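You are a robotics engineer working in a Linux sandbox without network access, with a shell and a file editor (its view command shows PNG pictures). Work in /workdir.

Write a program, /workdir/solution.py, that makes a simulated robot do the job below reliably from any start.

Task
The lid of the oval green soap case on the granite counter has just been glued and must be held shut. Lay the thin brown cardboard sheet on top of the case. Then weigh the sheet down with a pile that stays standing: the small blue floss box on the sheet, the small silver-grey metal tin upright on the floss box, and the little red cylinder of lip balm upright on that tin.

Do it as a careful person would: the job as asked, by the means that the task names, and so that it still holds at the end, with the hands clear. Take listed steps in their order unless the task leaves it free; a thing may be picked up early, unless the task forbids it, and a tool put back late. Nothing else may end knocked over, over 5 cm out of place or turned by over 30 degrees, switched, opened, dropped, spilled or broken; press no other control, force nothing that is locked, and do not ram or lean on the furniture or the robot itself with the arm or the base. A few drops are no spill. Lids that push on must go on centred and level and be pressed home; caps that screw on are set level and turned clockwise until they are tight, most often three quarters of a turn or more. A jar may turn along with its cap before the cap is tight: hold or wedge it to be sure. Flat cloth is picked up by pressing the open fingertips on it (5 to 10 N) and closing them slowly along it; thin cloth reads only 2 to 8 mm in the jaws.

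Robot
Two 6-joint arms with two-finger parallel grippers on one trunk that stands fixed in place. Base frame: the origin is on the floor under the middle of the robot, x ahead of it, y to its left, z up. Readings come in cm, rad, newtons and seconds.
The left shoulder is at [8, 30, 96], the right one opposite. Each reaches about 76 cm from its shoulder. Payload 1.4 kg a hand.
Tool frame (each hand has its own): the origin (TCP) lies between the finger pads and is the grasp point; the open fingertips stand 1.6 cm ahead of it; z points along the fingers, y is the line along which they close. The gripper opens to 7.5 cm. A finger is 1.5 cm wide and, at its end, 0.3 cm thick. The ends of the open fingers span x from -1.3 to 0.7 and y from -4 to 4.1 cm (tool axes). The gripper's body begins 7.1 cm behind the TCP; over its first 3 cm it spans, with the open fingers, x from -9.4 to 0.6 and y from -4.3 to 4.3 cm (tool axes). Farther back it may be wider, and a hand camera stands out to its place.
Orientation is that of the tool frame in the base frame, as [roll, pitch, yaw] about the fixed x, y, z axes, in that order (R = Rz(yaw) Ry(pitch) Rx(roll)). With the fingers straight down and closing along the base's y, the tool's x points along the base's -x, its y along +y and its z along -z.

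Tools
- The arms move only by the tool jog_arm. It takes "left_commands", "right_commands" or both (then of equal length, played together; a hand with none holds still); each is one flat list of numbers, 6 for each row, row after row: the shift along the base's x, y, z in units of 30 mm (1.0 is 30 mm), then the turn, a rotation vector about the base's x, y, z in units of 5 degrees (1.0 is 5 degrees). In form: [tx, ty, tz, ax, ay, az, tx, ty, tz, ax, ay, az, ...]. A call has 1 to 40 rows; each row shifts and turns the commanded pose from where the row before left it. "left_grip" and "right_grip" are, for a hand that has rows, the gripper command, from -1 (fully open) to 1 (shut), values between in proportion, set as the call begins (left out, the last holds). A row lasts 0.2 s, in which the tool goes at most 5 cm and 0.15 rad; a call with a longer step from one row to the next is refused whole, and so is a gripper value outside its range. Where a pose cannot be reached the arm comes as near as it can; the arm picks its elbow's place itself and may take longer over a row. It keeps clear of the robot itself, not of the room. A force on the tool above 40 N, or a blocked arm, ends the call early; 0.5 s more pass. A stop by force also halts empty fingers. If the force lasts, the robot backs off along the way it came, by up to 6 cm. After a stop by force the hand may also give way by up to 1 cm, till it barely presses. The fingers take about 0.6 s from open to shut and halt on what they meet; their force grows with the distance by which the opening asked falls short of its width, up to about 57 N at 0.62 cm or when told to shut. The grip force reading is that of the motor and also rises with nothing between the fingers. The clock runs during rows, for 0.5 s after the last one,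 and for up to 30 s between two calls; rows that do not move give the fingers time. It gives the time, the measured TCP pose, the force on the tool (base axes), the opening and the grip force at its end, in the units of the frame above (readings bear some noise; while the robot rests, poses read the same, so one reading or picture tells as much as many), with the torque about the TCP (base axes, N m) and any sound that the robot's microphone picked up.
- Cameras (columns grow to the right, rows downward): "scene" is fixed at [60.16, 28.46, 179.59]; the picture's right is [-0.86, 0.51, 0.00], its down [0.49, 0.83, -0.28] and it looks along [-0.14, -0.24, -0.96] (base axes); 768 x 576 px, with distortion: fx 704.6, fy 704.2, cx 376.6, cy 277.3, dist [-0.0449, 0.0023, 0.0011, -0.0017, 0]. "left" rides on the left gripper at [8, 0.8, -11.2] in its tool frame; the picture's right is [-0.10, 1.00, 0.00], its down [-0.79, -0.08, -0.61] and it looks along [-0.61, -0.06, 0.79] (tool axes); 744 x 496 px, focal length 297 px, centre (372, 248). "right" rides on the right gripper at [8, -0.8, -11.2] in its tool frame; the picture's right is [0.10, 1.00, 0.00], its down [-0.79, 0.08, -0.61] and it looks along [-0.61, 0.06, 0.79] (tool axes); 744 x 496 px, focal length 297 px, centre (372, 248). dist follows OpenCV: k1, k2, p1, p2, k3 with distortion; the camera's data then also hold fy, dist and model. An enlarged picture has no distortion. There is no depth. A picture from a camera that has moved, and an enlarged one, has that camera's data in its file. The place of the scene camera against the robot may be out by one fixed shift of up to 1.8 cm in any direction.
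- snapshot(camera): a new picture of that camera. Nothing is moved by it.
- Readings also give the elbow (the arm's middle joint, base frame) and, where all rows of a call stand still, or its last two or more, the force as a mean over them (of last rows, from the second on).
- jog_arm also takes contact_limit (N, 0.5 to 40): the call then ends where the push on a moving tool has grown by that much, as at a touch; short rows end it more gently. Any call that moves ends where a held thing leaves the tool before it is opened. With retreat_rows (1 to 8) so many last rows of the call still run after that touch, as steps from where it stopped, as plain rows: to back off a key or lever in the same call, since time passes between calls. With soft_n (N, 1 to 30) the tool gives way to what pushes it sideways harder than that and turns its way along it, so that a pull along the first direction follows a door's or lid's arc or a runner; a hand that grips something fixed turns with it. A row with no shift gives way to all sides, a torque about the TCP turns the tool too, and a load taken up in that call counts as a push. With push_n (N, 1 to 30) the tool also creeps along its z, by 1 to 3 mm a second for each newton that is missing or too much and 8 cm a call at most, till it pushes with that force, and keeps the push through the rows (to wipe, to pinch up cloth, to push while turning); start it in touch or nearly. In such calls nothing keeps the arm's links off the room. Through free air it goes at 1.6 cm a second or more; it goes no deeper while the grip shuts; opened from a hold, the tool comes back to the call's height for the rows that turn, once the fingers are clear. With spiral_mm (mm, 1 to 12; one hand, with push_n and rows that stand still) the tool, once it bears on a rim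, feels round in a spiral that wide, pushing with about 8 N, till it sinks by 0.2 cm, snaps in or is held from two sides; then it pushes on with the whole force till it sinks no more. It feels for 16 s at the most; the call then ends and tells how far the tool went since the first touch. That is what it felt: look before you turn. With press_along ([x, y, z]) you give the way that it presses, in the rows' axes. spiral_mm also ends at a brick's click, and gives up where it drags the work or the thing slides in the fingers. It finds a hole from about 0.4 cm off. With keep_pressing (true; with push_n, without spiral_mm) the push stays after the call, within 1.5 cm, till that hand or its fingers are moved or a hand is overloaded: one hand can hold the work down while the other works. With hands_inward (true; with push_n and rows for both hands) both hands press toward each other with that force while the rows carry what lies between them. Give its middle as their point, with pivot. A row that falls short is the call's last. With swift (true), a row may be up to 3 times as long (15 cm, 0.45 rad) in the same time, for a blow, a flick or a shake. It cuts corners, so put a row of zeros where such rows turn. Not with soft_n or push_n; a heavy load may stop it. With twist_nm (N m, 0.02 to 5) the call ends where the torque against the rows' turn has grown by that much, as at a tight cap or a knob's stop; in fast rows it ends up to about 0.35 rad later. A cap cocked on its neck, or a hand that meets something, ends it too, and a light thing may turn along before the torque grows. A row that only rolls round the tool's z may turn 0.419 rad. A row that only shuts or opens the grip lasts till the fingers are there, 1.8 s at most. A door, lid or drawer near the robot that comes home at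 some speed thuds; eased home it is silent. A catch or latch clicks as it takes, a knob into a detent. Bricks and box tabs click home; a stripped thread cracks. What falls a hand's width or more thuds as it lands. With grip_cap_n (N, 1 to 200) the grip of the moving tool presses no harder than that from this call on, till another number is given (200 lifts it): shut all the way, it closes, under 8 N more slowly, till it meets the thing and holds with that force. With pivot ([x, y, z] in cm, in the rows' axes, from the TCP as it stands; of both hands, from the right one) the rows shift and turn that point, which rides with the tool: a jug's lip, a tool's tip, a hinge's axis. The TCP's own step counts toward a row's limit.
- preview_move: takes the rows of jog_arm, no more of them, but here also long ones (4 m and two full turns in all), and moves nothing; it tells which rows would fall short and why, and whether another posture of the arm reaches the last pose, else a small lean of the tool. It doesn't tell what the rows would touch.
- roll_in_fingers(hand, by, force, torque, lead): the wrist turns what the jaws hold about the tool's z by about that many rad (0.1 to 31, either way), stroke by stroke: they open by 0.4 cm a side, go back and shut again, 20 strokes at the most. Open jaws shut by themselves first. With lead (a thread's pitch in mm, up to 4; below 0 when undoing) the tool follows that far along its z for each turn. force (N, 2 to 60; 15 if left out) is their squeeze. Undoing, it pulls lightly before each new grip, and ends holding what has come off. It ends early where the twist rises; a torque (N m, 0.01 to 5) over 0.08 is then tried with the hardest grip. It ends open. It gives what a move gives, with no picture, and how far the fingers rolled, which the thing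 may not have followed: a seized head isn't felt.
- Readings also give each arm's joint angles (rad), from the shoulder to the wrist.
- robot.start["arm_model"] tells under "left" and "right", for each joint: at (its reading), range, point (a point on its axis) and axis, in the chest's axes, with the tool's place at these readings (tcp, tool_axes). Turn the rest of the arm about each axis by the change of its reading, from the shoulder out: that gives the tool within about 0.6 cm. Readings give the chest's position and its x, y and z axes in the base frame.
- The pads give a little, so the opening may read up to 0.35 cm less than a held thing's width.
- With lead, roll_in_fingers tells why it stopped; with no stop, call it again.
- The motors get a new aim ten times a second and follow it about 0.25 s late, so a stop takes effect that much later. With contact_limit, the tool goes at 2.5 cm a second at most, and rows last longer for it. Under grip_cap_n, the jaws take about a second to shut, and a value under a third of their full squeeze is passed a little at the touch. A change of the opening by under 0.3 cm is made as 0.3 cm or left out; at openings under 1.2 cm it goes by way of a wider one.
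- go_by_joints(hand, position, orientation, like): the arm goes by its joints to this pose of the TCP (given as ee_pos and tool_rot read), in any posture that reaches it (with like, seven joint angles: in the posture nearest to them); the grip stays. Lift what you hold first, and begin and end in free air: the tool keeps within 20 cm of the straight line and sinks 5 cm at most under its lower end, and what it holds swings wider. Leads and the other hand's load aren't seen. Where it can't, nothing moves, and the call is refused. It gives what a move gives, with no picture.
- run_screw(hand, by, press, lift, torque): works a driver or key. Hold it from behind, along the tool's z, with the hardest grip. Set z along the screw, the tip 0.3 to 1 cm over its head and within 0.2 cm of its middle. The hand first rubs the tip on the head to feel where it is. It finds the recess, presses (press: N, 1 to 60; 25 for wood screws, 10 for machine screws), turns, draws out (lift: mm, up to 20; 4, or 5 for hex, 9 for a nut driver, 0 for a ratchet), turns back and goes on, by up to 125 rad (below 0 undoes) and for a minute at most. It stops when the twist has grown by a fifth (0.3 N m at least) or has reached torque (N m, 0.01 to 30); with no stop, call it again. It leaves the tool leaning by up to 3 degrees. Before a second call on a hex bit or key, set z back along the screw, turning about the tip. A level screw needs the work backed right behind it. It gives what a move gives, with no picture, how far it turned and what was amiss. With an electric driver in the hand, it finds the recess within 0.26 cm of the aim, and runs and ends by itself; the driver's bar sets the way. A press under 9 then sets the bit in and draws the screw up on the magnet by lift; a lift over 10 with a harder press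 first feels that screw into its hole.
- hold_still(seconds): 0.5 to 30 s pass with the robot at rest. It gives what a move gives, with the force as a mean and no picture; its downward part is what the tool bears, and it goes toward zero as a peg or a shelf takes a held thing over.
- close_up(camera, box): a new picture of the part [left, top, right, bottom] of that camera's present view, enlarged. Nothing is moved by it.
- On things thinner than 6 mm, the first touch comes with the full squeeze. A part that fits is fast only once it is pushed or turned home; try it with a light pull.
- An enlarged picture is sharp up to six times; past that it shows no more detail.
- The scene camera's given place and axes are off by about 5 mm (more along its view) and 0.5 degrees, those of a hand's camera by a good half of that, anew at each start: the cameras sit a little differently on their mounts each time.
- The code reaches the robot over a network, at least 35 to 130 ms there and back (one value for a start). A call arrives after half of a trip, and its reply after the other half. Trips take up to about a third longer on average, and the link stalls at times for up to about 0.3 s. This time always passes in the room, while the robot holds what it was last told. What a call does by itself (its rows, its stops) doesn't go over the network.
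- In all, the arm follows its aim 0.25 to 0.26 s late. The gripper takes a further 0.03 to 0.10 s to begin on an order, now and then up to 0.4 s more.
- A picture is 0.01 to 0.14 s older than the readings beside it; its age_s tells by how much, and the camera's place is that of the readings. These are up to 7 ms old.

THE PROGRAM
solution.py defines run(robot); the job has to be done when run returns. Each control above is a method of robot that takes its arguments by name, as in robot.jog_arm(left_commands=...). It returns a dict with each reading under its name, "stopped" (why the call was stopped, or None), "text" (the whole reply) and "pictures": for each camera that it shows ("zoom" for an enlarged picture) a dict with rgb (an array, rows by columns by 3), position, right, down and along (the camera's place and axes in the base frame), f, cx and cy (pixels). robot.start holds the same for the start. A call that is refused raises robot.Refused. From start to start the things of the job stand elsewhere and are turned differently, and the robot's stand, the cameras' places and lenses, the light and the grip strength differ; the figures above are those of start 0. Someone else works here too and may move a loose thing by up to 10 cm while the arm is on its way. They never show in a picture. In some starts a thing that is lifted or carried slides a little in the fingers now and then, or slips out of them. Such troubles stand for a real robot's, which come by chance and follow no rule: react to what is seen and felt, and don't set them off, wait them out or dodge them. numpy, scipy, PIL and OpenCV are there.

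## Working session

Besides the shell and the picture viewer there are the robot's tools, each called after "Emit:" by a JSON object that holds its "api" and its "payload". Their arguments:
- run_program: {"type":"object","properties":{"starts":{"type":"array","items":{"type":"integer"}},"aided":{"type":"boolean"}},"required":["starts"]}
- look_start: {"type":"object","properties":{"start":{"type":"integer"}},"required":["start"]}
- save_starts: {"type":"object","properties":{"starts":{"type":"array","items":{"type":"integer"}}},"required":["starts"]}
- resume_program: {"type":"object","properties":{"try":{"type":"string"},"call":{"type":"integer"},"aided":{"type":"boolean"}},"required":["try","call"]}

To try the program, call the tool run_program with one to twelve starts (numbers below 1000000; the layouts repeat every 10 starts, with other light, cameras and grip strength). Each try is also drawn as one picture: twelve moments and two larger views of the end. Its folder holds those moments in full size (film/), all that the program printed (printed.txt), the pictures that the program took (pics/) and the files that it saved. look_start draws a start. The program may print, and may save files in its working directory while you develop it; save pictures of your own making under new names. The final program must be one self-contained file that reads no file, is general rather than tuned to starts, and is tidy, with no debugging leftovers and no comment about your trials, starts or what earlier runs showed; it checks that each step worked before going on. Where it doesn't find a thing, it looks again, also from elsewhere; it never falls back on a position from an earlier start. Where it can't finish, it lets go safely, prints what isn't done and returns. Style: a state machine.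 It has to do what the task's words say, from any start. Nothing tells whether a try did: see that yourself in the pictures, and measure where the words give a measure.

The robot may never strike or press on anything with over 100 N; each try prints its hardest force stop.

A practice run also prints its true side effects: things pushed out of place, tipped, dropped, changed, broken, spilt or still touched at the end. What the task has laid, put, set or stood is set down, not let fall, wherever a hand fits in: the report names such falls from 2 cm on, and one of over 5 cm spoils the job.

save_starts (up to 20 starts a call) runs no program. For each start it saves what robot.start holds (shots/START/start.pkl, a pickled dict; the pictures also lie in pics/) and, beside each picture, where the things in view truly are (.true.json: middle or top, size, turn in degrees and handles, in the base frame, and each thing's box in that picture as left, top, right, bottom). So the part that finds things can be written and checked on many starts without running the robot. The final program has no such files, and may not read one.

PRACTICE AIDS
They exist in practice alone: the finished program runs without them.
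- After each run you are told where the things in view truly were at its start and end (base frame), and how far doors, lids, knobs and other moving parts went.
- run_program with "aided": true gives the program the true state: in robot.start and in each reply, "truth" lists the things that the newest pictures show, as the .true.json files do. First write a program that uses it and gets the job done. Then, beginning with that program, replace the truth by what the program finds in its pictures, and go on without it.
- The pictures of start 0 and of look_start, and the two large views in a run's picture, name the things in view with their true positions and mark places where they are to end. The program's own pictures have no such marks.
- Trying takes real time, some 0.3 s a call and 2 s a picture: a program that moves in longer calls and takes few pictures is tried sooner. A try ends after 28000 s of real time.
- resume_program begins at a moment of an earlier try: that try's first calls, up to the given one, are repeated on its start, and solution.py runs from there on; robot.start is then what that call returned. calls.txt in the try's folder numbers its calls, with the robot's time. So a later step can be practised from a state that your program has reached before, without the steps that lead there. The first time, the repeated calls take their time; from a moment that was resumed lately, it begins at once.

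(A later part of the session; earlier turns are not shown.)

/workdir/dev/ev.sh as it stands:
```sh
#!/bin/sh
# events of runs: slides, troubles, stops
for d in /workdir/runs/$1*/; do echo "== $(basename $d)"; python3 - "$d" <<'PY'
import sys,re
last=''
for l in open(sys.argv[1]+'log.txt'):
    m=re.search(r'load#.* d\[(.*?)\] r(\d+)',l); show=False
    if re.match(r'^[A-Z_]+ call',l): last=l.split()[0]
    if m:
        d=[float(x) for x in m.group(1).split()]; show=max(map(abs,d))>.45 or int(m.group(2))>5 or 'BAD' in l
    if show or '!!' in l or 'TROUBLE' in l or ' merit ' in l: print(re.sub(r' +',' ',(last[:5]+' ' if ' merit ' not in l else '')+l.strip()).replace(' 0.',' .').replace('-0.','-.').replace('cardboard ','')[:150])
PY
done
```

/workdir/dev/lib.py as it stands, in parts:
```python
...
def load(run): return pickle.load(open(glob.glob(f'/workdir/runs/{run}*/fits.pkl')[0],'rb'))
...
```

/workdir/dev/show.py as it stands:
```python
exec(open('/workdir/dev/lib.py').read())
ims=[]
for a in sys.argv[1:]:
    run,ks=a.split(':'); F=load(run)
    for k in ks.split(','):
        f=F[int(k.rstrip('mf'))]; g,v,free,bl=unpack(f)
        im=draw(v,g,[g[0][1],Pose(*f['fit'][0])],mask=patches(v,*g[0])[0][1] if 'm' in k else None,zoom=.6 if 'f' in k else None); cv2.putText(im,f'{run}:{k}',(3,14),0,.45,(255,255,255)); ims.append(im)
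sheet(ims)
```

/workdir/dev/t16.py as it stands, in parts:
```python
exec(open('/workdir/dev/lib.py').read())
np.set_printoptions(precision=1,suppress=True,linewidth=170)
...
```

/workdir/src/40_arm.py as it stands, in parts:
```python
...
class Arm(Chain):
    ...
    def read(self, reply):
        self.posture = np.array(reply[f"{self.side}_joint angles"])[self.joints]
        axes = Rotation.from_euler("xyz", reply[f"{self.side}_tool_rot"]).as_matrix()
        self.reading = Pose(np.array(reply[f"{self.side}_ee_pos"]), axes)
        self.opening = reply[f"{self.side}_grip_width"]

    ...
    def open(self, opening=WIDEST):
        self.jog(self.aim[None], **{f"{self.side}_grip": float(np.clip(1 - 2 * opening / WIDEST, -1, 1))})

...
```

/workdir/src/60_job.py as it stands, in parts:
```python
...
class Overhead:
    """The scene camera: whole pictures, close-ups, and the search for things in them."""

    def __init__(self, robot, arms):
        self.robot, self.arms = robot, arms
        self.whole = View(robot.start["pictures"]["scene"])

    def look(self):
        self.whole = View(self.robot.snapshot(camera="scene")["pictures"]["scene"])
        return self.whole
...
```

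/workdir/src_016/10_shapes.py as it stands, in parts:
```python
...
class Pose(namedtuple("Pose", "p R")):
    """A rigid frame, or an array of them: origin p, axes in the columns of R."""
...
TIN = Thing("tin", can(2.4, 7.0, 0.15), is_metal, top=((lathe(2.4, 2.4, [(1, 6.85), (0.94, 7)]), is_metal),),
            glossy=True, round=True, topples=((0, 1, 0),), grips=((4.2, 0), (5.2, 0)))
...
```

Emit:
{"api": "run_program", "payload": {"starts": [210,214,203], "aided": true}}

```text
start 210: the program ran to its end; ended at 919 s after 450 calls; force stops 0; side effects: small tin tipped; picture: runs/017_start210/film.png
truly, at the start (base frame, cm): cardboard sheet middle [55.5, 3.2, 86.2], turned -90.0 degrees; soap box middle [65.8, -4.8, 88.0], turned -94.0 degrees; floss box middle [58.0, 32.0, 87.5], turned -90.0 degrees; small tin middle [57.5, 24.7, 89.5], turned -158.0 degrees; lip balm middle [59.0, 14.1, 89.0], turned -90.0 degrees; body lotion bottle middle [60.0, 41.0, 93.3], turned -40.0 degrees; body lotion pump middle [59.7, 40.6, 103.0], slid to -0.0 (shut 0.0, open 1.3); hand wash bottle middle [67.5, 41.2, 91.8], turned -10.0 degrees
truly, at the end (base frame, cm): cardboard sheet middle [65.9, -5.1, 90.2], turned -42.0 degrees; soap box middle [65.8, -4.8, 88.0], turned -94.0 degrees; floss box middle [65.9, -5.3, 91.9], turned -121.0 degrees; small tin middle [57.0, 23.4, 88.4], turned -150.0 degrees; lip balm middle [59.0, 14.1, 89.0], turned -89.0 degrees; body lotion pump middle [59.7, 40.6, 103.0], slid to -0.0 (shut 0.0, open 1.3); body lotion bottle middle [60.0, 41.0, 93.3], turned -40.0 degrees; hand wash pump middle [67.4, 40.9, 100.0], slid to -0.0 (shut 0.0, open 1.3)
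truly, parts that move: body lotion pump slides from 0 (shut) to 13 (open) mm: -0 at the start, -0 to -0 on the way, -0 at the end; hand wash pump slides from 0 (shut) to 13 (open) mm: -0 at the start, -0 to -0 on the way, -0 at the end; washbasin tap turns from 0 (shut) to 120 (open) degrees: 0 at the start, 0 to 0 on the way, 0 at the end
GRASP: hook: tipped it over
REACH: the tin is no longer where it was
REACH: the tin is no longer where it was
REACH: the tin is no longer where it was
GRASP: the tin is no longer where it was
REACH: the tin is no longer where it was
GRASP: the tin is no longer where it was
GRASP: the tin is no longer where it was
GRASP: the tin is no longer where it was
REACH: the tin is no longer where it was
GRASP: the tin is no longer where it was
REACH: the left arm was stopped: stopped in row 27 (left hand): the arm was blocked; the commanded pose is now the measured one
Not on the pile: tin, lip balm
stacked 3 setbacks 12 detours 1 calls 450 real 2109s

start 214: the program ran to its end; ended at 856 s after 445 calls; force stops 0; side effects: small tin tipped; small tin on the floor; picture: runs/017_start214/film.png
truly, at the start (base frame, cm): cardboard sheet middle [50.5, 18.2, 86.2], turned -90.0 degrees; soap box middle [63.4, 9.5, 88.0], turned 99.0 degrees; floss box middle [51.4, 46.1, 87.5], turned -104.0 degrees; small tin middle [55.4, 34.6, 89.5], turned 90.0 degrees; lip balm middle [54.0, 29.1, 89.0], turned -90.0 degrees; body lotion bottle middle [55.0, 56.0, 93.3], turned -40.0 degrees; body lotion pump middle [54.7, 55.6, 103.0], slid to -0.0 (shut 0.0, open 1.3); hand wash bottle middle [62.5, 56.2, 91.8], turned -10.0 degrees; lid middle [69.5, -45.2, 77.7], turned -100.0 degrees; stand mirror glass middle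 [61.5, -37.5, 58.5], turned to 0.0 degrees (shut -30.0, open 45.0); wooden box middle [51.5, -48.2, 55.0], turned -87.0 degrees; soap tub middle [73.5, 53.6, 89.0], turned -90.0 degrees; bag of rags middle [65.8, -54.8, 66.5]; cleaning alcohol bottle middle [69.5, -45.2, 64.4], turned -100.0 degrees; stand mirror middle [61.3, -37.5, 54.3], turned -82.0 degrees
truly, at the end (base frame, cm): cardboard sheet middle [63.5, 9.5, 90.2], turned -80.0 degrees; soap box middle [63.4, 9.5, 88.0], turned 99.0 degrees; floss box middle [63.5, 9.3, 91.9], turned 159.0 degrees; small tin middle [65.0, 11.2, 2.4], turned 90.0 degrees; lip balm middle [51.9, 35.8, 89.0], turned -72.0 degrees; body lotion pump middle [54.7, 55.6, 103.0], slid to -0.0 (shut 0.0, open 1.3); body lotion bottle middle [55.0, 56.0, 93.3], turned -40.0 degrees
truly, parts that move: body lotion pump slides from 0 (shut) to 13 (open) mm: -0 at the start, -0 to -0 on the way, -0 at the end; stand mirror glass turns from -30 (shut) to 45 (open) degrees: 0 at the start, 0 to 0 on the way, 0 at the end; washbasin tap turns from 0 (shut) to 120 (open) degrees: 0 at the start, 0 to 0 on the way, 0 at the end; hand wash pump slides from 0 (shut) to 13 (open) mm: -0 at the start, -0 to -0 on the way, -0 at the end
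REACH: the floss box is no longer where it was
GRASP: hook: tipped it over
REACH: no camera shows the tin
REACH: the tin is no longer where it was
REACH: the tin is no longer where it was
REACH: the tin is no longer where it was
REACH: the tin is no longer where it was
REACH: the tin is no longer where it was
REACH: the tin is no longer where it was
REACH: the tin is no longer where it was
REACH: the tin is no longer where it was
REACH: the tin is no longer where it was
Not on the pile: tin, lip balm
stacked 3 setbacks 12 detours 2 calls 445 real 1843s

start 203: the program ran to its end; ended at 624 s after 361 calls; force stops 0; side effects: small tin tipped; red tin on the floor; red tin was dropped, not set down; picture: runs/017_start203/film.png
truly, at the start (base frame, cm): cardboard sheet middle [45.5, 8.2, 86.2], turned -90.0 degrees; soap box middle [66.1, -0.1, 88.0], turned 157.0 degrees; floss box middle [45.7, 36.5, 87.5], turned 131.0 degrees; small tin middle [56.6, 35.6, 89.5], turned 64.0 degrees; lip balm middle [49.0, 19.1, 89.0], turned -90.0 degrees; body lotion bottle middle [50.0, 46.0, 93.3], turned -40.0 degrees; body lotion pump middle [49.7, 45.6, 103.0], slid to -0.0 (shut 0.0, open 1.3); hand wash bottle middle [57.5, 46.2, 91.8], turned -10.0 degrees; hand wash pump middle [57.4, 45.9, 100.0], slid to -0.0 (shut 0.0, open 1.3); soap tub middle [68.5, 43.6, 89.0], turned -90.0 degrees; round soap cake middle [68.5, 43.6, 90.5], turned -90.0 degrees; lid middle [64.5, -55.2, 77.7], turned -100.0 degrees; stand mirror glass middle [56.5, -47.5, 58.5], turned to 0.0 degrees (shut -30.0, open 45.0); washbasin tap middle [75.7, 43.0, 107.1], turned to 0.0 degrees (shut 0.0, open 120.0); cleaning alcohol bottle middle [64.5, -55.2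, 64.4], turned -100.0 degrees; stand mirror middle [56.3, -47.5, 54.3], turned -82.0 degrees
truly, at the end (base frame, cm): cardboard sheet middle [66.3, -0.1, 90.2], turned -42.0 degrees; soap box middle [66.1, -0.1, 88.0], turned 157.0 degrees; floss box middle [65.6, 0.1, 91.9], turned 65.0 degrees; small tin middle [66.0, -0.1, 96.9], turned -33.0 degrees; lip balm middle [29.0, 16.9, 3.0], turned -10.0 degrees; body lotion pump middle [49.7, 45.6, 103.0], slid to -0.0 (shut 0.0, open 1.3); body lotion bottle middle [50.0, 46.0, 93.3], turned -40.0 degrees; hand wash pump middle [57.4, 45.9, 100.0], slid to -0.0 (shut 0.0, open 1.3); hand wash bottle middle [57.5, 46.2, 91.8], turned -10.0 degrees
truly, parts that move: body lotion pump slides from 0 (shut) to 13 (open) mm: -0 at the start, -0 to -0 on the way, -0 at the end; hand wash pump slides from 0 (shut) to 13 (open) mm: -0 at the start, -0 to -0 on the way, -0 at the end; stand mirror glass turns from -30 (shut) to 45 (open) degrees: 0 at the start, 0 to 0 on the way, 0 at the end; washbasin tap turns from 0 (shut) to 120 (open) degrees: 0 at the start, 0 to 0 on the way, 0 at the end
GRASP: hook: tipped it over
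GRASP: hook: tipped it over
Not to be seen: lip balm
Not to be seen: lip balm
Not to be seen: lip balm
Not on the pile: lip balm
stacked 4 setbacks 2 detours 1 calls 361 real 1335s
```

```bash
cd /workdir && dev/ev.sh 017 | cut -c1-170; grep 'load#' runs/017_start203/log.txt | tail -22 | cut -c1-130
```

```text
== 017_start203
sheet right merit -2.03 yaw 10 pitch 78 spot [67.33 1.57 88.14] goal tilt 3 grip [-7.5 5. 1.1]
floss box left merit -.89 yaw 41 pitch 65 spot [67.53 1.55 88.54] goal tilt 0 grip [0. . 2.3]
tin left merit -.96 yaw 10 pitch 65 spot [66.84 1.79 91.54] goal tilt 0 grip [0. . 5.2]
tin left merit -2.10 yaw 32 pitch 44 spot [48. .44 84.14] goal tilt 90 grip [-.94 -.34 4.2 ]
CARRY load#492 t=345 at [47.1 -.2 90.9] d[ . . -.] r0 e0.61 c0.29 BAD tilt 90 w4.7 g13.2 true 90 [ 1.1 1.7 -1.8]
ALIGN load#502 t=345 at [47.1 -.2 90.9] d[ . . -.] r0 e0.61 c0.29 BAD tilt 90 w4.7 g13.2 true 90 [ 1.2 1.7 -1.8]
ALIGN load#512 t=350 at [47.2 -.2 89.1] d[0. . .] r0 e0.56 c0.26 BAD tilt 90 w4.7 g13.6 true 90 [ 1.3 1.9 -1.9]
SET_D load#522 t=355 at [47.1 -.4 87.6] d[0. . .] r0 e0.48 c0.24 BAD tilt 90 w4.7 g13.4 true 90 [ 1.1 1.8 -1.8]
tin left merit -.90 yaw -75 pitch 28 spot [66.84 1.8 91.54] goal tilt 0 grip [-.94 -.34 2.8 ]
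lip balm right merit -.41 yaw 30 pitch 75 spot [67.11 1.53 98.54] goal tilt 0 grip [0. . 3.6]
RECOV !! 310 heard: thud
== 017_start210
sheet right merit -1.74 yaw -1 pitch 78 spot [65.77 -6.86 89.17] goal tilt 3 grip [-7.5 5. 1.1]
floss box left merit -1.58 yaw -0 pitch 65 spot [65.89 -7.13 89.57] goal tilt 0 grip [0. 1.2 2.3]
ALIGN load#272 t=184 at [65.1 -6.7 93.2] d[-. . -.5] r0 e0.87 c1.00 tilt 1 w5.74 g15.9 true 1 [ .1 -1.9 -.7]
tin left merit -.50 yaw -20 pitch 75 spot [65.93 -7.25 92.57] goal tilt 0 grip [0. . 4.2]
GRASP load#340 t=231 at [57.8 22.9 91.4] d[-.1 . .2] r0 e0.72 c0.00 BAD tilt 0 w4.7 g13.3 true 0 [ . -1.7 -.6]
tin left merit -2.39 yaw -4 pitch 27 spot [56.64 21.48 85.17] goal tilt 90 grip [-.98 .17 2.8 ]
REACH TROUBLE the tin is no longer where it was
tin left merit -2.29 yaw -36 pitch 41 spot [57.92 31.08 85.17] goal tilt 90 grip [-.98 -.17 2.8 ]
REACH TROUBLE the tin is no longer where it was
tin left merit -3.00 yaw 11 pitch 32 spot [56.64 21.48 85.17] goal tilt 90 grip [-.94 .34 2.8 ]
REACH TROUBLE the tin is no longer where it was
tin left merit -3.12 yaw -25 pitch 55 spot [57.92 31.08 85.17] goal tilt 90 grip [-.3 -. 2.8]
GRASP TROUBLE the tin is no longer where it was
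tin left merit -3.64 yaw -25 pitch 40 spot [56.64 21.48 85.17] goal tilt 90 grip [-.3 . 2.8]
REACH TROUBLE the tin is no longer where it was
tin left merit -3.83 yaw -11 pitch 57 spot [56.64 21.48 85.17] goal tilt 90 grip [-.94 .34 2.8 ]
GRASP TROUBLE the tin is no longer where it was
tin left merit -3.28 yaw -38 pitch 57 spot [57.92 31.08 85.17] goal tilt 90 grip [-.94 -.34 2.8 ]
GRASP TROUBLE the tin is no longer where it was
tin left merit -3.95 yaw -32 pitch 56 spot [57.92 31.08 85.17] goal tilt 90 grip [-.98 -.17 1.8 ]
GRASP TROUBLE the tin is no longer where it was
tin left merit -3.87 yaw -48 pitch 44 spot [57.92 27.88 85.17] goal tilt 90 grip [-.94 -.34 1.8 ]
REACH TROUBLE the tin is no longer where it was
tin left merit -4.55 yaw -39 pitch 57 spot [57.92 31.08 85.17] goal tilt 90 grip [-.94 -.34 1.8 ]
GRASP TROUBLE the tin is no longer where it was
tin left merit -4.81 yaw -6 pitch 60 spot [56.64 21.48 85.17] goal tilt 90 grip [-.87 .5 2.8 ]
GRASP load#866 t=840 at [59.1 20.3 90.6] d[ .4 .1 -.2] r3 e0.91 c0.00 BAD tilt 88 w4.73 g12.8 true 90 [ .4 -1.6 -.8]
CARRY load#867 t=843 at [57.9 20.5 91.3] d[ .4 -. -.2] r3 e0.75 c0.00 BAD tilt 89 w4.73 g12.7 true 91 [ .3 -1.7 -.7]
CARRY load#877 t=847 at [56.4 20.7 92. ] d[ .2 .1 -.3] r0 e0.49 c0.00 BAD tilt 90 w4.7 g10.5 true 87 [ .2 -1.5 -.9]
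ALIGN load#887 t=847 at [56.4 20.7 92. ] d[ .2 .1 -.3] r0 e0.48 c0.00 BAD tilt 90 w4.7 g10.5 true 87 [ .2 -1.5 -.9]
ALIGN load#897 t=853 at [56.5 20.6 90. ] d[ .3 .1 -.4] r5 e0.55 c0.00 BAD tilt 86 w4.7 g10.8 true 87 [ . -1.6 -.8]
SET_D load#907 t=861 at [56.8 20.6 88.9] d[ .2 .1 -.2] r4 e0.55 c0.00 BAD tilt 86 w4.7 g11.3 true 88 [ .1 -1.6 -.7]
tin left merit -1.77 yaw -37 pitch 45 spot [57.92 31.08 85.17] goal tilt 0 grip [-.94 -.34 1.8 ]
REACH !! stopped stopped in row 27 (left hand): the arm was blocked; the commanded pose is now the measured one
REACH !! at [42.64 26.73 96.57] opening 6.0 over counter 11.4
REACH TROUBLE the left arm was stopped: stopped in row 27 (left hand): the arm was blocked; the commanded pose is now the measured one
== 017_start214
sheet left merit -1.63 yaw -0 pitch 78 spot [61.39 9.39 88.95] goal tilt 3 grip [-7.5 5. 1.1]
floss box left merit -.77 yaw -15 pitch 55 spot [61.51 9.27 89.35] goal tilt 0 grip [0. . 2.3]
REACH TROUBLE the floss box is no longer where it was
tin left merit -.54 yaw 60 pitch 45 spot [49.84 9. 84.95] goal tilt 0 grip [0. . 5.2]
lip balm left merit -.10 yaw 10 pitch 50 spot [49.84 35.88 84.95] goal tilt 0 grip [0. . 3.6]
floss box left merit -1.46 yaw 81 pitch 50 spot [61.5 9.27 89.35] goal tilt 0 grip [-1.2 -. 2.3]
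tin left merit -.14 yaw -15 pitch 55 spot [61.5 9.19 92.35] goal tilt 0 grip [0. . 4.2]
GRASP !! 279 heard: thud
tin right merit -1.38 yaw 62 pitch 80 spot [61.5 9.19 92.35] goal tilt 0 grip [-.17 .98 2.8 ]
REACH TROUBLE no camera shows the tin
tin right merit -1.74 yaw 51 pitch 70 spot [61.5 9.19 92.35] goal tilt 0 grip [-.34 .94 2.8 ]
REACH TROUBLE the tin is no longer where it was
tin right merit -2.29 yaw 62 pitch 70 spot [51.12 25.64 84.95] goal tilt 0 grip [-.34 .94 4.2 ]
REACH TROUBLE the tin is no longer where it was
tin right merit -2.36 yaw 51 pitch 80 spot [51.12 25.64 84.95] goal tilt 0 grip [-.17 .98 2.8 ]
REACH TROUBLE the tin is no longer where it was
tin right merit -2.70 yaw 62 pitch 70 spot [51.12 25.64 84.95] goal tilt 0 grip [-.34 .94 2.8 ]
REACH TROUBLE the tin is no longer where it was
tin right merit -2.90 yaw 41 pitch 70 spot [51.12 25.64 84.95] goal tilt 0 grip [-.34 .94 1.8 ]
REACH TROUBLE the tin is no longer where it was
tin right merit -3.01 yaw 61 pitch 90 spot [51.12 25.64 84.95] goal tilt 0 grip [0. 1. 1.8]
REACH TROUBLE the tin is no longer where it was
tin right merit -3.29 yaw 62 pitch 70 spot [51.12 25.64 84.95] goal tilt 0 grip [-.34 .94 4.2 ]
REACH TROUBLE the tin is no longer where it was
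tin right merit -3.31 yaw 41 pitch 90 spot [51.12 25.64 84.95] goal tilt 0 grip [0. .3 1.8]
REACH TROUBLE the tin is no longer where it was
tin right merit -3.37 yaw 73 pitch 71 spot [51.12 25.64 84.95] goal tilt 0 grip [-.34 .94 2.8 ]
REACH TROUBLE the tin is no longer where it was
   load#356 t=241 at [58.1 37.7 91.6] d[ 0.  -0.  -0.1] r0 e0.72 c0.97 tilt 0 w4.68 g11.5 true 0 [ 1.3  2.1 -1.7]
   load#431 t=318 at [60.7 37.8 89.4] d[-0.   0.1 -0. ] r0 e0.65 c0.99 tilt 90 w4.72 g13.2 true 90 [ 1.2  2.  -1.7]
   load#432 t=322 at [56.2 34.1 93. ] d[-0. -0.  0.] r0 e0.66 c0.99 tilt 94 w4.7 g13.6 true 94 [ 1.2  1.8 -1.8]
   load#442 t=326 at [54.6 28.2 95.5] d[-0.  0. -0.] r0 e0.69 c0.96 tilt 99 w4.7 g13.4 true 99 [ 1.2  1.9 -1.7]
   load#452 t=331 at [51.9 22.4 98.5] d[ 0. -0.  0.] r0 e0.70 c0.98 tilt 102 w4.7 g12.9 true 101 [ 1.2  1.9 -1.7]
   load#462 t=335 at [50.2 17.2 99.2] d[-0.  0.  0.] r0 e0.71 c0.99 tilt 101 w4.7 g13.7 true 101 [ 1.2  1.8 -1.7]
   load#472 t=338 at [50.2 11.3 96.3] d[ 0. -0. -0.] r0 e0.87 c1.00 tilt 99 w4.7 g13.0 true 99 [ 1.1  1.8 -1.8]
   load#482 t=342 at [49.   5.2 93.4] d[-0. -0. -0.] r0 e0.75 c0.65 tilt 95 w4.7 g13.8 true 95 [ 1.1  1.7 -1.8]
   load#492 t=345 at [47.1 -0.2 90.9] d[ 0.  0. -0.] r0 e0.61 c0.29 BAD tilt 90 w4.7 g13.2 true 90 [ 1.1  1.7 -1.8]
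   load#502 t=345 at [47.1 -0.2 90.9] d[ 0.  0. -0.] r0 e0.61 c0.29 BAD tilt 90 w4.7 g13.2 true 90 [ 1.2  1.7 -1.8]
   load#512 t=350 at [47.2 -0.2 89.1] d[0. 0. 0.] r0 e0.56 c0.26 BAD tilt 90 w4.7 g13.6 true 90 [ 1.3  1.9 -1.9]
   load#522 t=355 at [47.1 -0.4 87.6] d[0. 0. 0.] r0 e0.48 c0.24 BAD tilt 90 w4.7 g13.4 true 90 [ 1.1  1.8 -1.8]
   load#580 t=397 at [49.1  0.6 89.6] d[ 0. -0. -0.] r0 e0.66 c0.83 tilt 90 w4.75 g13.0 true 90 [ 1.1  1.8 -1.7]
   load#581 t=402 at [49.   2.4 92.3] d[ 0. -0. -0.] r0 e0.67 c0.81 tilt 76 w4.75 g11.7 true 104 [ 1.1  1.9 -1.7]
   load#591 t=406 at [49.7  5.1 95.8] d[-0.  0.  0.] r0 e0.51 c0.79 tilt 56 w4.75 g12.0 true 124 [ 1.2  1.9 -1.7]
   load#601 t=411 at [54.8  4.6 97.6] d[ 0.2 -0.1 -0.1] r0 e0.74 c0.83 tilt 36 w4.72 g10.8 true 145 [ 1.   1.7 -1.7]
   load#611 t=414 at [61.5  2.9 99.5] d[-0.1  0.  -0.1] r0 e0.70 c0.74 tilt 16 w4.72 g11.3 true 165 [ 1.   1.7 -1.7]
   load#621 t=418 at [66.   2.2 99.1] d[-0.1  0.  -0. ] r0 e0.63 c0.82 tilt 0 w4.72 g10.9 true 179 [ 0.9  1.7 -1.8]
   load#631 t=418 at [66.   2.2 99.1] d[-0. -0. -0.] r0 e0.64 c0.82 tilt 0 w4.72 g10.9 true 179 [ 0.9  1.7 -1.8]
   load#642 t=423 at [66.   2.1 97.3] d[-0. -0. -0.] r0 e0.70 c0.79 tilt 0 w4.72 g11.3 true 179 [ 1.   1.7 -1.8]
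   load#653 t=427 at [66.1  2.  96.1] d[-0.3  0.1 -0.2] r0 e0.67 c0.80 tilt 0 w4.72 g10.9 true 179 [ 0.6  1.9 -2. ]
   load#710 t=470 at [50.6 20.9 89.3] d[-0.1 -0.1 -0. ] r0 e0.68 c0.91 tilt 1 w3.02 g15.1 true 1 [ 1.4  1.7 -1.6]
```

```bash
cd /workdir && cat > dev/t33.py <<'EOF'
exec(open('/workdir/dev/lib.py').read())
# true track of a thing through a run
for a in sys.argv[1:]:
  run,name=a.split(':'); F=load(run); last=None; out=[]
  for k,f in enumerate(F):
    for t in f['truth'] or []:
        if t['name'].endswith(name):
            cur=(tuple(t['centre']),t['tilt'],t['yaw'])
            if last is None or np.linalg.norm(np.subtract(cur[0],last[0]))>.25 or abs(cur[1]-last[1])>5: out.append(f"#{k}{f['state'][:3]} {cur[0]} t{cur[1]} y{cur[2]:.0f}".replace(', ',',')); last=cur
  print(a,' | '.join(out))
EOF
python3 dev/t33.py 017_start210:tin 017_start214:tin 017_start203:balm 017_start203:tin | cut -c1-3300
```

```text
017_start210:tin #0unf (57.5,24.7,89.5) t0 y-158 | #340gra (57.6,24.7,91.5) t0 y-158 | #341rec (59.5,23.1,88.4) t90 y-115 | #502rec (59.2,22.6,88.4) t90 y-115 | #636gra (59.4,22.8,88.4) t90 y-116 | #647rec (58.9,22.0,88.4) t90 y-115 | #699rec (58.5,21.3,88.4) t90 y-115 | #866gra (58.5,22.8,90.3) t90 y-118 | #867car (57.6,23.1,90.9) t91 y-134 | #877car (56.5,23.3,91.5) t87 y-151 | #897ali (56.7,23.3,89.6) t87 y-151 | #907set (56.9,23.3,88.5) t88 y-150
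017_start214:tin #0unf (55.4,34.6,89.5) t0 y90 | #245gra (55.2,34.6,91.1) t1 y89 | #246car (55.0,32.9,98.4) t2 y85 | #256car (51.7,26.5,98.8) t4 y66 | #266car (50.2,20.6,98.1) t4 y48 | #276car (51.5,14.4,95.1) t3 y29 | #286car (51.9,9.2,92.9) t0 y15 | #306ali (51.8,9.1,91.1) t0 y14 | #316set (51.8,9.0,89.6) t0 y14 | #608gra (51.8,8.9,91.4) t0 y14 | #609rec (65.0,11.2,2.4) t90 y90
017_start203:balm #0unf (49.0,19.1,89.0) t0 y-90 | #710gra (48.9,19.0,90.3) t1 y-90 | #711rec (29.0,16.9,3.0) t0 y-10
017_start203:tin #0unf (56.6,35.6,89.5) t0 y64 | #356gra (56.5,35.6,91.4) t0 y64 | #357rec (58.5,36.0,88.4) t90 y101 | #431gra (58.5,36.0,90.2) t90 y100 | #432car (53.9,32.6,93.9) t94 y92 | #442car (52.4,27.1,96.5) t99 y76 | #452car (50.1,21.6,99.5) t101 y56 | #462car (48.7,16.6,100.2) t101 y37 | #472car (49.2,10.7,97.3) t99 y16 | #482car (48.4,4.5,94.3) t95 y-7 | #492car (46.7,-1.1,91.8) t90 y-27 | #512ali (46.7,-1.4,90.0) t90 y-28 | #522set (46.8,-1.4,88.5) t90 y-28 | #532sur (47.6,-1.8,88.4) t90 y-28 | #580gra (48.0,-1.9,90.5) t90 y-27 | #581car (47.9,-0.2,93.2) t104 y-24 | #591car (48.7,2.6,96.7) t124 y-24 | #601car (54.3,2.3,98.4) t145 y-28 | #611car (61.2,0.7,100.3) t165 y-31 | #621car (65.9,0.1,100.1) t179 y-33 | #642ali (65.8,0.0,98.3) t179 y-33 | #653set (65.9,-0.1,97.1) t179 y-33
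```

```bash
cd /workdir && grep -n 'tinx1' runs/017_start210/log.txt | sed -n 1,60p | awk 'NR%2==0' | cut -c1-125 | head -34; grep -n 'tinx1' runs/017_start214/log.txt | grep -A12 -m1 'fit#6[1-9]' | cut -c1-125
```

```text
23:   fit#41 zoom tinx1 d[-0.03  0.04  0.  ] r[ 0.   0.  -1.3] e0.31 c0.68 v1.00 BAD
99:   fit#168 zoom tinx1 d[0. 0. 0.] r[0. 0. 0.] e0.81 c1.00 v1.00
115:   fit#188 hand tinx1 d[-0.07 -0.14 -0.02] r[0. 0. 0.] e0.57 c0.03 v0.91 GONE
128:   fit#210 hand tinx1 d[-0.13 -0.14 -0.01] r[0. 0. 0.] e0.96 c0.02 v0.59 GONE
178:   fit#293 zoom tinx1 d[ 0.05 -0.04  0.  ] r[0. 0. 0.] e0.77 c1.00 v1.00
192:   fit#309 hand tinx1 d[-0.08 -0.12 -0.07] r[0. 0. 0.] e0.75 c0.00 v1.00 GONE
207:   fit#331 hand tinx1 d[-0.07 -0.1  -0.08] r[0. 0. 0.] e0.93 c0.00 v1.00 GONE
224:   fit#352 zoom tinx1 d[-0.1  -0.24  0.  ] r[0.  0.  0.9] e0.59 c0.93 v0.50
238:   fit#366 hand tinx1 d[0.06 0.13 0.03] r[ 0.   0.  -0.1] e0.12 c0.00 v1.00 GONE
248:   fit#373 zoom tinx1 d[-0. -0.  0.] r[0. 0. 0.] e0.51 c0.93 v1.00
265:   fit#396 hand tinx1 d[ 0.3   0.07 -0.16] r[0.  0.  1.3] e0.39 c0.00 v1.00 GONE
277:   fit#410 zoom tinx1 d[-0.07  0.02  0.  ] r[ 0.   0.  -0.2] e0.55 c0.93 v0.79
293:   fit#426 hand tinx1 d[0.09 0.18 0.06] r[0.  0.  0.2] e0.12 c0.00 v1.00 GONE
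307:   fit#448 hand tinx1 d[0.1  0.42 0.03] r[0.  0.  0.3] e0.32 c0.00 v1.00 GONE
317:   fit#455 zoom tinx1 d[ 0.05 -0.01  0.  ] r[ 0.  -0.   0.2] e0.52 c0.93 v1.00
334:   fit#478 hand tinx1 d[ 0.74 -0.15 -0.25] r[ 0.   0.  -0.1] e0.72 c0.00 v1.00 GONE
349:   fit#500 hand tinx1 d[ 0.42 -0.02  0.  ] r[-0.   0.  -0.3] e0.76 c0.00 v1.00 GONE
359:   fit#507 zoom tinx1 d[ 0.07 -0.01  0.  ] r[ 0.  -0.   0.4] e0.51 c0.88 v1.00
376:   fit#530 hand tinx1 d[-0.08  0.23 -0.04] r[-0.   0.  -0.6] e0.39 c0.00 v1.00 GONE
388:   fit#544 zoom tinx1 d[-0.06  0.02  0.  ] r[ 0.   0.  -0.2] e0.55 c0.89 v0.86
404:   fit#560 hand tinx1 d[ 0.04  0.21 -0.09] r[ 0.   0.  -0.8] e0.38 c0.00 v1.00 GONE
417:   fit#582 hand tinx1 d[ 0.77  0.1  -0.16] r[ 0.   0.  -0.9] e0.85 c0.00 v1.00 GONE
430:   fit#596 zoom tinx1 d[-0.05  0.02  0.  ] r[ 0.   0.  -0.1] e0.51 c0.87 v0.94
446:   fit#612 hand tinx1 d[ 0.54  0.28 -0.18] r[0. 0. 1.] e0.48 c0.00 v1.00 GONE
459:   fit#634 hand tinx1 d[ 0.7   0.11 -0.15] r[ 0.  -0.  -0.5] e0.79 c0.00 v1.00 GONE
472:   fit#648 zoom tinx1 d[-0.37 -0.6   0.  ] r[ 0.  -0.  -1.7] e0.59 c0.92 v0.93
488:   fit#664 hand tinx1 d[ 0.62  0.12 -0.38] r[-0.   0.   0.5] e0.70 c0.00 v0.97 GONE
501:   fit#686 hand tinx1 d[ 0.62  0.03 -0.18] r[ 0.   0.  -0.3] e0.72 c0.00 v1.00 GONE
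514:   fit#700 zoom tinx1 d[-0.45 -0.69  0.  ] r[ 0.  -0.  -0.5] e0.53 c0.92 v0.76
530:   fit#716 hand tinx1 d[0.21 0.26 0.04] r[ 0.  -0.  -0.2] e0.44 c0.00 v1.00 GONE
388:   fit#620 zoom tinx1 d[ 0.02 -0.17  0.  ] r[0. 0. 0.] e0.26 c0.94 v1.00 BAD
389:   fit#621 zoom tinx1 d[1.32 0.05 0.  ] r[0. 0. 0.] e0.24 c0.85 v1.00 BAD
390:   fit#622 zoom tinx1 d[-0.06  0.08  0.  ] r[0. 0. 0.] e0.23 c0.85 v1.00 BAD
391:   fit#623 zoom tinx1 d[ 0.05 -1.36  0.  ] r[-0.  -0.   1.2] e0.35 c0.79 v1.00 BAD
392:   fit#624 zoom tinx1 d[ 0.09 -0.44  0.  ] r[0.  0.  0.5] e0.26 c0.81 v1.00 BAD
397:   fit#636 zoom tinx1 d[ 0.03 -0.16  0.  ] r[0. 0. 0.] e0.24 c0.94 v1.00 BAD
398:   fit#637 zoom tinx1 d[1.32 0.05 0.  ] r[0. 0. 0.] e0.25 c0.85 v1.00 BAD
399:   fit#638 zoom tinx1 d[-0.05  0.11  0.  ] r[0. 0. 0.] e0.25 c0.85 v1.00 BAD
400:   fit#639 zoom tinx1 d[ 0.04 -1.36  0.  ] r[0.  0.  1.3] e0.35 c0.79 v1.00 BAD
401:   fit#640 zoom tinx1 d[ 0.1 -0.5  0. ] r[0.  0.  0.4] e0.30 c0.86 v1.00 BAD
404:   fit#641 hand tinx1 d[0.9  0.83 0.  ] r[0. 0. 0.] e0.16 c0.70 v1.00 GONE
405:   fit#642 hand tinx1 d[0.91 0.56 0.  ] r[0. 0. 0.] e0.06 c0.71 v1.00 GONE
406:   fit#643 hand tinx1 d[-0.89  1.45  0.  ] r[0. 0. 0.] e0.18 c0.60 v1.00 GONE
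```

```bash
cd /workdir && python3 dev/show.py 017_start210:210f,331,340,352,366,478,648,664 017_start214:623 017_start203:492,431,621; grep -n -m3 'tinx1.*e0.[4-9].*v[01]...$' <(sed -n 406,470p runs/017_start214/log.txt)
```

```text
11:   fit#652 hand tinx1 d[ 0.31 -0.7   0.  ] r[0.  0.  0.2] e0.41 c0.71 v1.00
12:   fit#653 hand tinx1 d[-0.42 -1.32  0.  ] r[0.  0.  0.1] e0.40 c0.66 v1.00
18:   fit#658 hand tinx1 d[-0.2  -0.94  0.  ] r[ 0.   0.  -8.6] e0.44 c0.88 v1.00
```

View /workdir/dev/m.png

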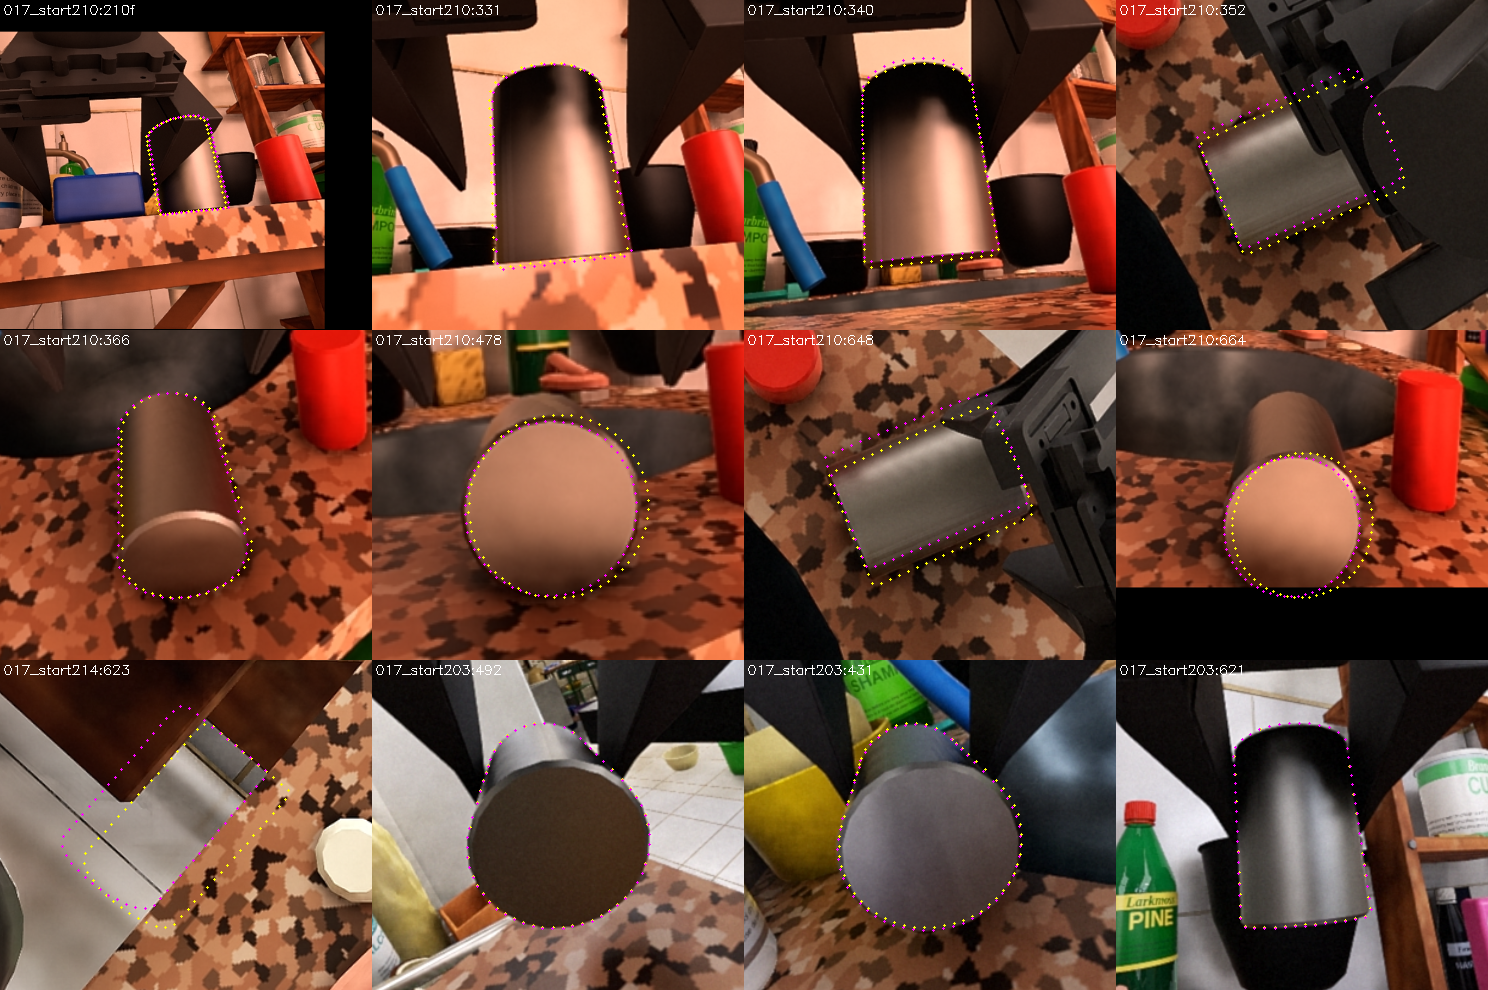

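```bash
cd /workdir && cat > dev/t34.py <<'EOF'
exec(open('/workdir/dev/lib.py').read())
def mode(rgb):
    px=cv2.GaussianBlur(rgb.astype(np.float32),(0,0),1.5)[::3,::3].reshape(-1,3); top=px.max(1); px=px[(top>90)&(top<250)&(px.min(1)>.35*top)]
    c=np.log(px[:,[0,2]]/px[:,[1]]); H,_,_=np.histogram2d(*c.T,bins=100,range=[[-1,1]]*2); H=cv2.GaussianBlur(H,(0,0),1.); i,j=np.unravel_index(H.argmax(),H.shape)
    m=np.array([i,j])*.02-.99; near=np.linalg.norm(c-m,axis=1)<.05
    return np.median(c[near],axis=0),near.sum()/(rgb.size/27),np.median(px[near,1])
if sys.argv[1]=='shots':
  for d in sorted(glob.glob('/workdir/shots/*/start.pkl'),key=lambda s:int(s.split('/')[-2])):
    P=pickle.load(open(d,'rb'))['pictures']
    print(d.split('/')[-2],' | '.join('%5.2f %5.2f %.2f %3.0f'%(*m[0],m[1],m[2]) for m in (mode(P[c]['rgb']) for c in('scene','left','right'))))
else:
  for run in sys.argv[1:]:
    F=load(run); seen=set(); out={'hand':[],'scene':[],'zoom':[]}
    for k,f in enumerate(F):
        if id(f['picture']) in seen: continue
        seen.add(id(f['picture'])); m=mode(f['picture']['rgb']); out[f['kind']].append('%.2f,%.2f(%.0f,%.0f)'%(*m[0],100*m[1],m[2]))
    for k,v in out.items(): print(run,k,' '.join(v[::max(1,len(v)//14)]).replace('0.','.'))
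EOF
python3 dev/t34.py shots; python3 dev/t34.py 017_start210 017_start203
```

```text
0  0.02 -0.04 0.23 216 |  0.06 -0.06 0.24 199 | -0.01 -0.04 0.38 187
1  0.02 -0.06 0.26 187 |  0.02 -0.06 0.20 154 |  0.03 -0.07 0.25 176
2  0.01 -0.01 0.24 194 |  0.03 -0.01 0.38 213 |  0.03 -0.03 0.29 175
3  0.07 -0.10 0.12 208 |  0.03 -0.06 0.25 184 |  0.05 -0.07 0.27 191
4 -0.00  0.02 0.31 195 |  0.02 -0.00 0.36 186 |  0.06 -0.01 0.49 185
5  0.04 -0.04 0.25 184 | -0.01 -0.02 0.35 182 |  0.04 -0.01 0.32 170
6  0.04 -0.05 0.21 194 | -0.05 -0.01 0.33 186 |  0.04 -0.04 0.27 174
7 -0.04  0.02 0.27 173 |  0.01 -0.00 0.40 180 | -0.04  0.01 0.30 160
8  0.02 -0.01 0.23 181 | -0.02  0.03 0.31 188 |  0.01 -0.00 0.27 170
9  0.08 -0.07 0.19 173 |  0.02 -0.01 0.39 186 |  0.00 -0.03 0.28 150
10  0.07 -0.08 0.31 196 |  0.06 -0.05 0.46 205 |  0.05 -0.07 0.36 204
11  0.04 -0.03 0.25 208 |  0.05 -0.05 0.30 205 |  0.07 -0.08 0.39 200
12  0.10 -0.04 0.28 189 |  0.02 -0.02 0.39 175 | -0.01  0.01 0.30 172
13  0.03 -0.01 0.22 205 |  0.01 -0.01 0.26 183 |  0.01 -0.01 0.25 155
14  0.05 -0.09 0.21 197 |  0.04 -0.08 0.31 198 |  0.01 -0.09 0.33 163
15 -0.01 -0.03 0.26 196 | -0.02 -0.06 0.34 175 | -0.00 -0.07 0.30 188
16  0.04 -0.08 0.15 211 |  0.04 -0.10 0.26 201 |  0.04 -0.13 0.18 174
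17 -0.00 -0.01 0.30 190 |  0.01 -0.01 0.38 184 | -0.03  0.02 0.31 198
18 -0.01  0.02 0.25 203 |  0.02 -0.02 0.38 171 | -0.01 -0.03 0.32 193
19  0.01 -0.01 0.19 218 | -0.12  0.05 0.48 207 |  0.03 -0.04 0.38 202
20 -0.01  0.03 0.28 169 | -0.00  0.01 0.46 156 | -0.01  0.03 0.38 159
21  0.01  0.01 0.27 206 |  0.02  0.01 0.30 156 |  0.03 -0.01 0.40 196
22  0.02 -0.03 0.35 176 | -0.01 -0.04 0.44 165 |  0.03 -0.07 0.38 157
23  0.01 -0.01 0.29 179 | -0.03  0.04 0.34 181 | -0.02  0.00 0.30 169
24 -0.03 -0.02 0.21 202 |  0.01 -0.05 0.31 205 |  0.09 -0.09 0.40 187
25 -0.00 -0.03 0.19 198 |  0.10 -0.11 0.32 186 |  0.00 -0.07 0.29 147
26  0.02  0.02 0.24 189 | -0.03  0.05 0.36 191 | -0.01  0.01 0.28 182
27  0.01 -0.03 0.27 179 |  0.02 -0.03 0.39 166 |  0.01 -0.03 0.30 165
28 -0.05  0.00 0.24 195 | -0.03 -0.00 0.35 187 | -0.01 -0.01 0.30 192
29  0.03 -0.01 0.33 192 |  0.07 -0.03 0.45 211 |  0.05 -0.02 0.33 181
30  0.06 -0.04 0.17 194 |  0.10 -0.09 0.42 181 |  0.09 -0.15 0.33 179
32  0.04  0.01 0.27 187 |  0.04 -0.04 0.42 187 |  0.00 -0.05 0.30 168
34 -0.01  0.01 0.27 199 |  0.02 -0.01 0.30 192 | -0.03  0.02 0.24 186
35  0.06 -0.05 0.18 182 |  0.06 -0.04 0.20 202 |  0.07 -0.06 0.20 160
36  0.09 -0.09 0.17 188 |  0.09 -0.11 0.29 161 |  0.11 -0.14 0.21 156
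37  0.01 -0.03 0.31 203 | -0.03  0.00 0.40 180 | -0.02 -0.01 0.33 180
39  0.02 -0.01 0.33 188 |  0.01 -0.02 0.45 177 |  0.02 -0.06 0.31 181
40 -0.01 -0.01 0.20 188 |  0.05 -0.06 0.48 203 |  0.07 -0.07 0.44 166
46  0.04 -0.04 0.14 206 |  0.04 -0.03 0.27 184 |  0.05 -0.05 0.21 172
49  0.06 -0.05 0.29 193 |  0.06 -0.05 0.48 200 |  0.03 -0.05 0.31 173
017_start210 hand .39,-.21(44,142) -.00,-.01(12,215) -.01,-.02(47,217) .40,-.21(23,125) .38,-.22(14,155) .37,-.20(12,167) .39,-.23(12,155) .37,-.19(12,155) .41,-.27(11,140) .38,-.21(11,159) .46,-.35(10,106) .41,-.27(11,132) .41,-.27(13,128) .37,-.20(10,160) .41,-.29(17,130)
017_start210 scene .08,-.05(18,191) .08,-.05(18,190) .08,-.06(21,190) .09,-.06(20,186) .08,-.06(22,190) .08,-.06(20,190) .08,-.05(20,195) .08,-.05(22,192) .09,-.06(21,189) .08,-.06(19,192) .09,-.06(20,186) .09,-.06(21,189) .08,-.05(19,192) .08,-.06(21,191) .09,-.06(20,190)
017_start210 zoom .11,-.09(16,176) .08,-.05(27,176) .11,-.08(16,187) .08,-.05(33,185) .51,-.41(11,85) .10,-.07(13,171) .08,-.05(20,173) .11,-.08(8,183) .14,-.13(11,162) .08,-.05(12,178) .11,-.08(8,183) .10,-.07(13,171) .47,-.43(9,96) .09,-.05(10,165) .11,-.08(8,183)
017_start203 hand .04,.01(30,161) .03,-.01(50,172) .04,-.02(46,171) .04,-.02(56,168) .03,.02(43,187) .04,-.00(29,185) .03,.01(32,209) .03,.02(33,199) .04,-.00(25,174) .05,-.01(23,160) .03,-.01(29,190) .03,-.01(31,204) .03,.02(27,156) .03,.02(29,169) .03,.00(46,195) .04,-.01(40,185) .03,-.01(37,206)
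017_start203 scene .05,-.01(25,177) .04,-.01(25,177) .05,-.01(25,177) .04,-.01(26,177) .05,-.02(25,175) .05,-.01(27,177) .05,-.01(27,178) .05,-.01(25,175) .05,-.01(25,178) .05,-.01(25,178) .05,-.01(26,178) .05,-.01(26,178) .05,-.01(26,178) .05,-.01(26,177) .05,-.01(27,178) .04,-.01(25,178)
017_start203 zoom .05,-.01(27,152) .04,-.01(37,175) .04,-.01(24,162) .05,-.01(27,153) .05,-.01(24,147) .06,-.01(12,143) .06,-.01(11,144) .04,-.01(39,175) .05,-.02(26,173) .06,-.02(15,140) .04,-.01(26,161) .04,-.01(26,161) .04,-.01(26,161) .06,-.01(15,141)
```

```bash
cd /workdir && python3 dev/t33.py 014_start106:tin 015_start105:tin 016_start200:tin 012_start3:floss\ box | cut -c1-900; python3 - <<'EOF'
exec(open('/workdir/dev/lib.py').read())
for run,lo,hi in (('014_start106',478,571),('016_start200',381,470),('017_start210',340,380),('017_start203',356,433)):
    F=load(run); last=None
    for k in range(lo,hi):
        f=F[k]
        if f['group'][0][0]=='tin' and f['fit'][1]>.4 and f['fit'][2]>.4 and f['kind']!='scene':
            p=Pose(*f['fit'][0]); s=f"{p(TIN.solid.middle).round(0)} axis {p.R[:,2].round(1)}"
            if s!=last: print(run,k,f['state'],f['kind'],s,round(f['fit'][1],2)); last=s
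EOF
```

```text
014_start106:tin #0unf (40.3,27.1,89.5) t0 y84 | #234gra (40.5,26.9,91.7) t0 y84 | #235car (41.6,23.0,98.8) t2 y87 | #245car (42.6,15.2,99.6) t2 y93 | #255car (42.9,11.1,93.1) t0 y96 | #275ali (42.8,11.2,91.0) t0 y96 | #285set (42.9,11.2,89.6) t0 y96 | #478gra (42.9,11.2,91.6) t0 y96 | #479rec (48.2,14.7,88.4) t90 y125 | #569gra (48.1,14.7,90.3) t90 y125 | #570car (44.0,16.0,92.6) t77 y110 | #580car (42.8,16.3,94.7) t55 y88 | #590car (44.3,15.4,94.0) t32 y77 | #600car (43.0,15.5,93.4) t10 y80 | #620ali (43.0,15.4,91.7) t10 y80 | #630set (43.0,15.3,90.1) t10 y80 | #640sur (42.3,15.2,89.5) t0 y80 | #688gra (42.3,15.3,91.4) t0 y79 | #689car (45.5,11.7,96.7) t0 y75 | #699car (48.9,5.7,100.0) t0 y70 | #709car (53.2,0.0,100.2) t0 y61 | #730ali (53.2,-0.1,98.6) t0 y61 | #741set (53.3,-0.2,96.9) t0 y60
015_start105:tin #0unf (46.8,26.3,89.5) t0 y-129 | #491gra (46.7,26.3,90.1) t1 y-127 | #492rec (67.6,26.3,76.6) t104 y-96
016_start200:tin #0unf (57.5,24.7,89.5) t0 y-158 | #381gra (57.7,24.7,91.5) t0 y-161 | #382rec (65.1,24.8,88.4) t90 y-90
012_start3:floss box #0unf (45.7,36.5,87.5) t0 y131 | #191gra (45.3,36.6,89.3) t0 y133 | #201ali (65.6,0.3,95.0) t2 y47 | #220ali (47.2,-0.7,90.0) t1 y58 | #229ali (47.5,-1.0,89.0) t1 y57 | #238ali (47.5,-1.0,88.5) t1 y57 | #256set (47.6,-0.9,87.6) t1 y57 | #314gra (47.2,-1.0,88.8) t1 y59 | #315ali (67.1,0.5,92.9) t37 y26 | #330rec (67.1,0.5,94.6) t37 y27 | #333sur (48.8,-0.3,89.0) t35 y60 | #355rec (48.0,-0.6,89.7) t31 y59 | #366sur (48.0,-0.5,88.7) t29 y59 | #384ali (47.9,2.2,89.4) t10 y37 | #392ali (48.5,2.6,89.8) t1 y37 | #400ali (48.5,2.8,89.4) t1 y37 | #408ali (48.4,2.8,88.4) t1 y37 | #416set (48.5,2.8,87.5) t0 y37 | #617gra (48.4,2.7,88.7) t1 y37 | #618rec (50.4,5.4,87.5) t0 y-12 | #715gra (50.2,5.7,89.2) t1 y-12 | #725ali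 (48.3,8.5,90.6) t1 y-13 | #734ali (48.5,8.6,89.1) t1 y-12 | #743ali (48.5,8.6,88.6) t0 y-13 | #752set (48.7,8.5,87.6) t2 y-13 | #819gra (48.6,8.6,89.2) t0 y-13 
014_start106 478 grasp hand [42. 11. 91.] axis [ 0. -0.  1.] 0.54
014_start106 489 recover zoom [47. 14. 88.] axis [0.8 0.6 0. ] 0.44
014_start106 569 grasp hand [47. 14. 90.] axis [ 0.8  0.6 -0. ] 0.43
016_start200 381 grasp hand [59. 28. 91.] axis [-0. -0.  1.] 0.72
016_start200 392 recover zoom [67. 28. 87.] axis [1. 0. 0.] 0.44
016_start200 404 survey zoom [67. 28. 87.] axis [1.  0.1 0. ] 0.45
016_start200 408 survey zoom [67. 28. 87.] axis [1. 0. 0.] 0.45
016_start200 432 survey zoom [67. 28. 87.] axis [1.  0.1 0. ] 0.42Traceback (most recent call last):
  File "<stdin>", line 5, in <module>
IndexError: list index out of range
```

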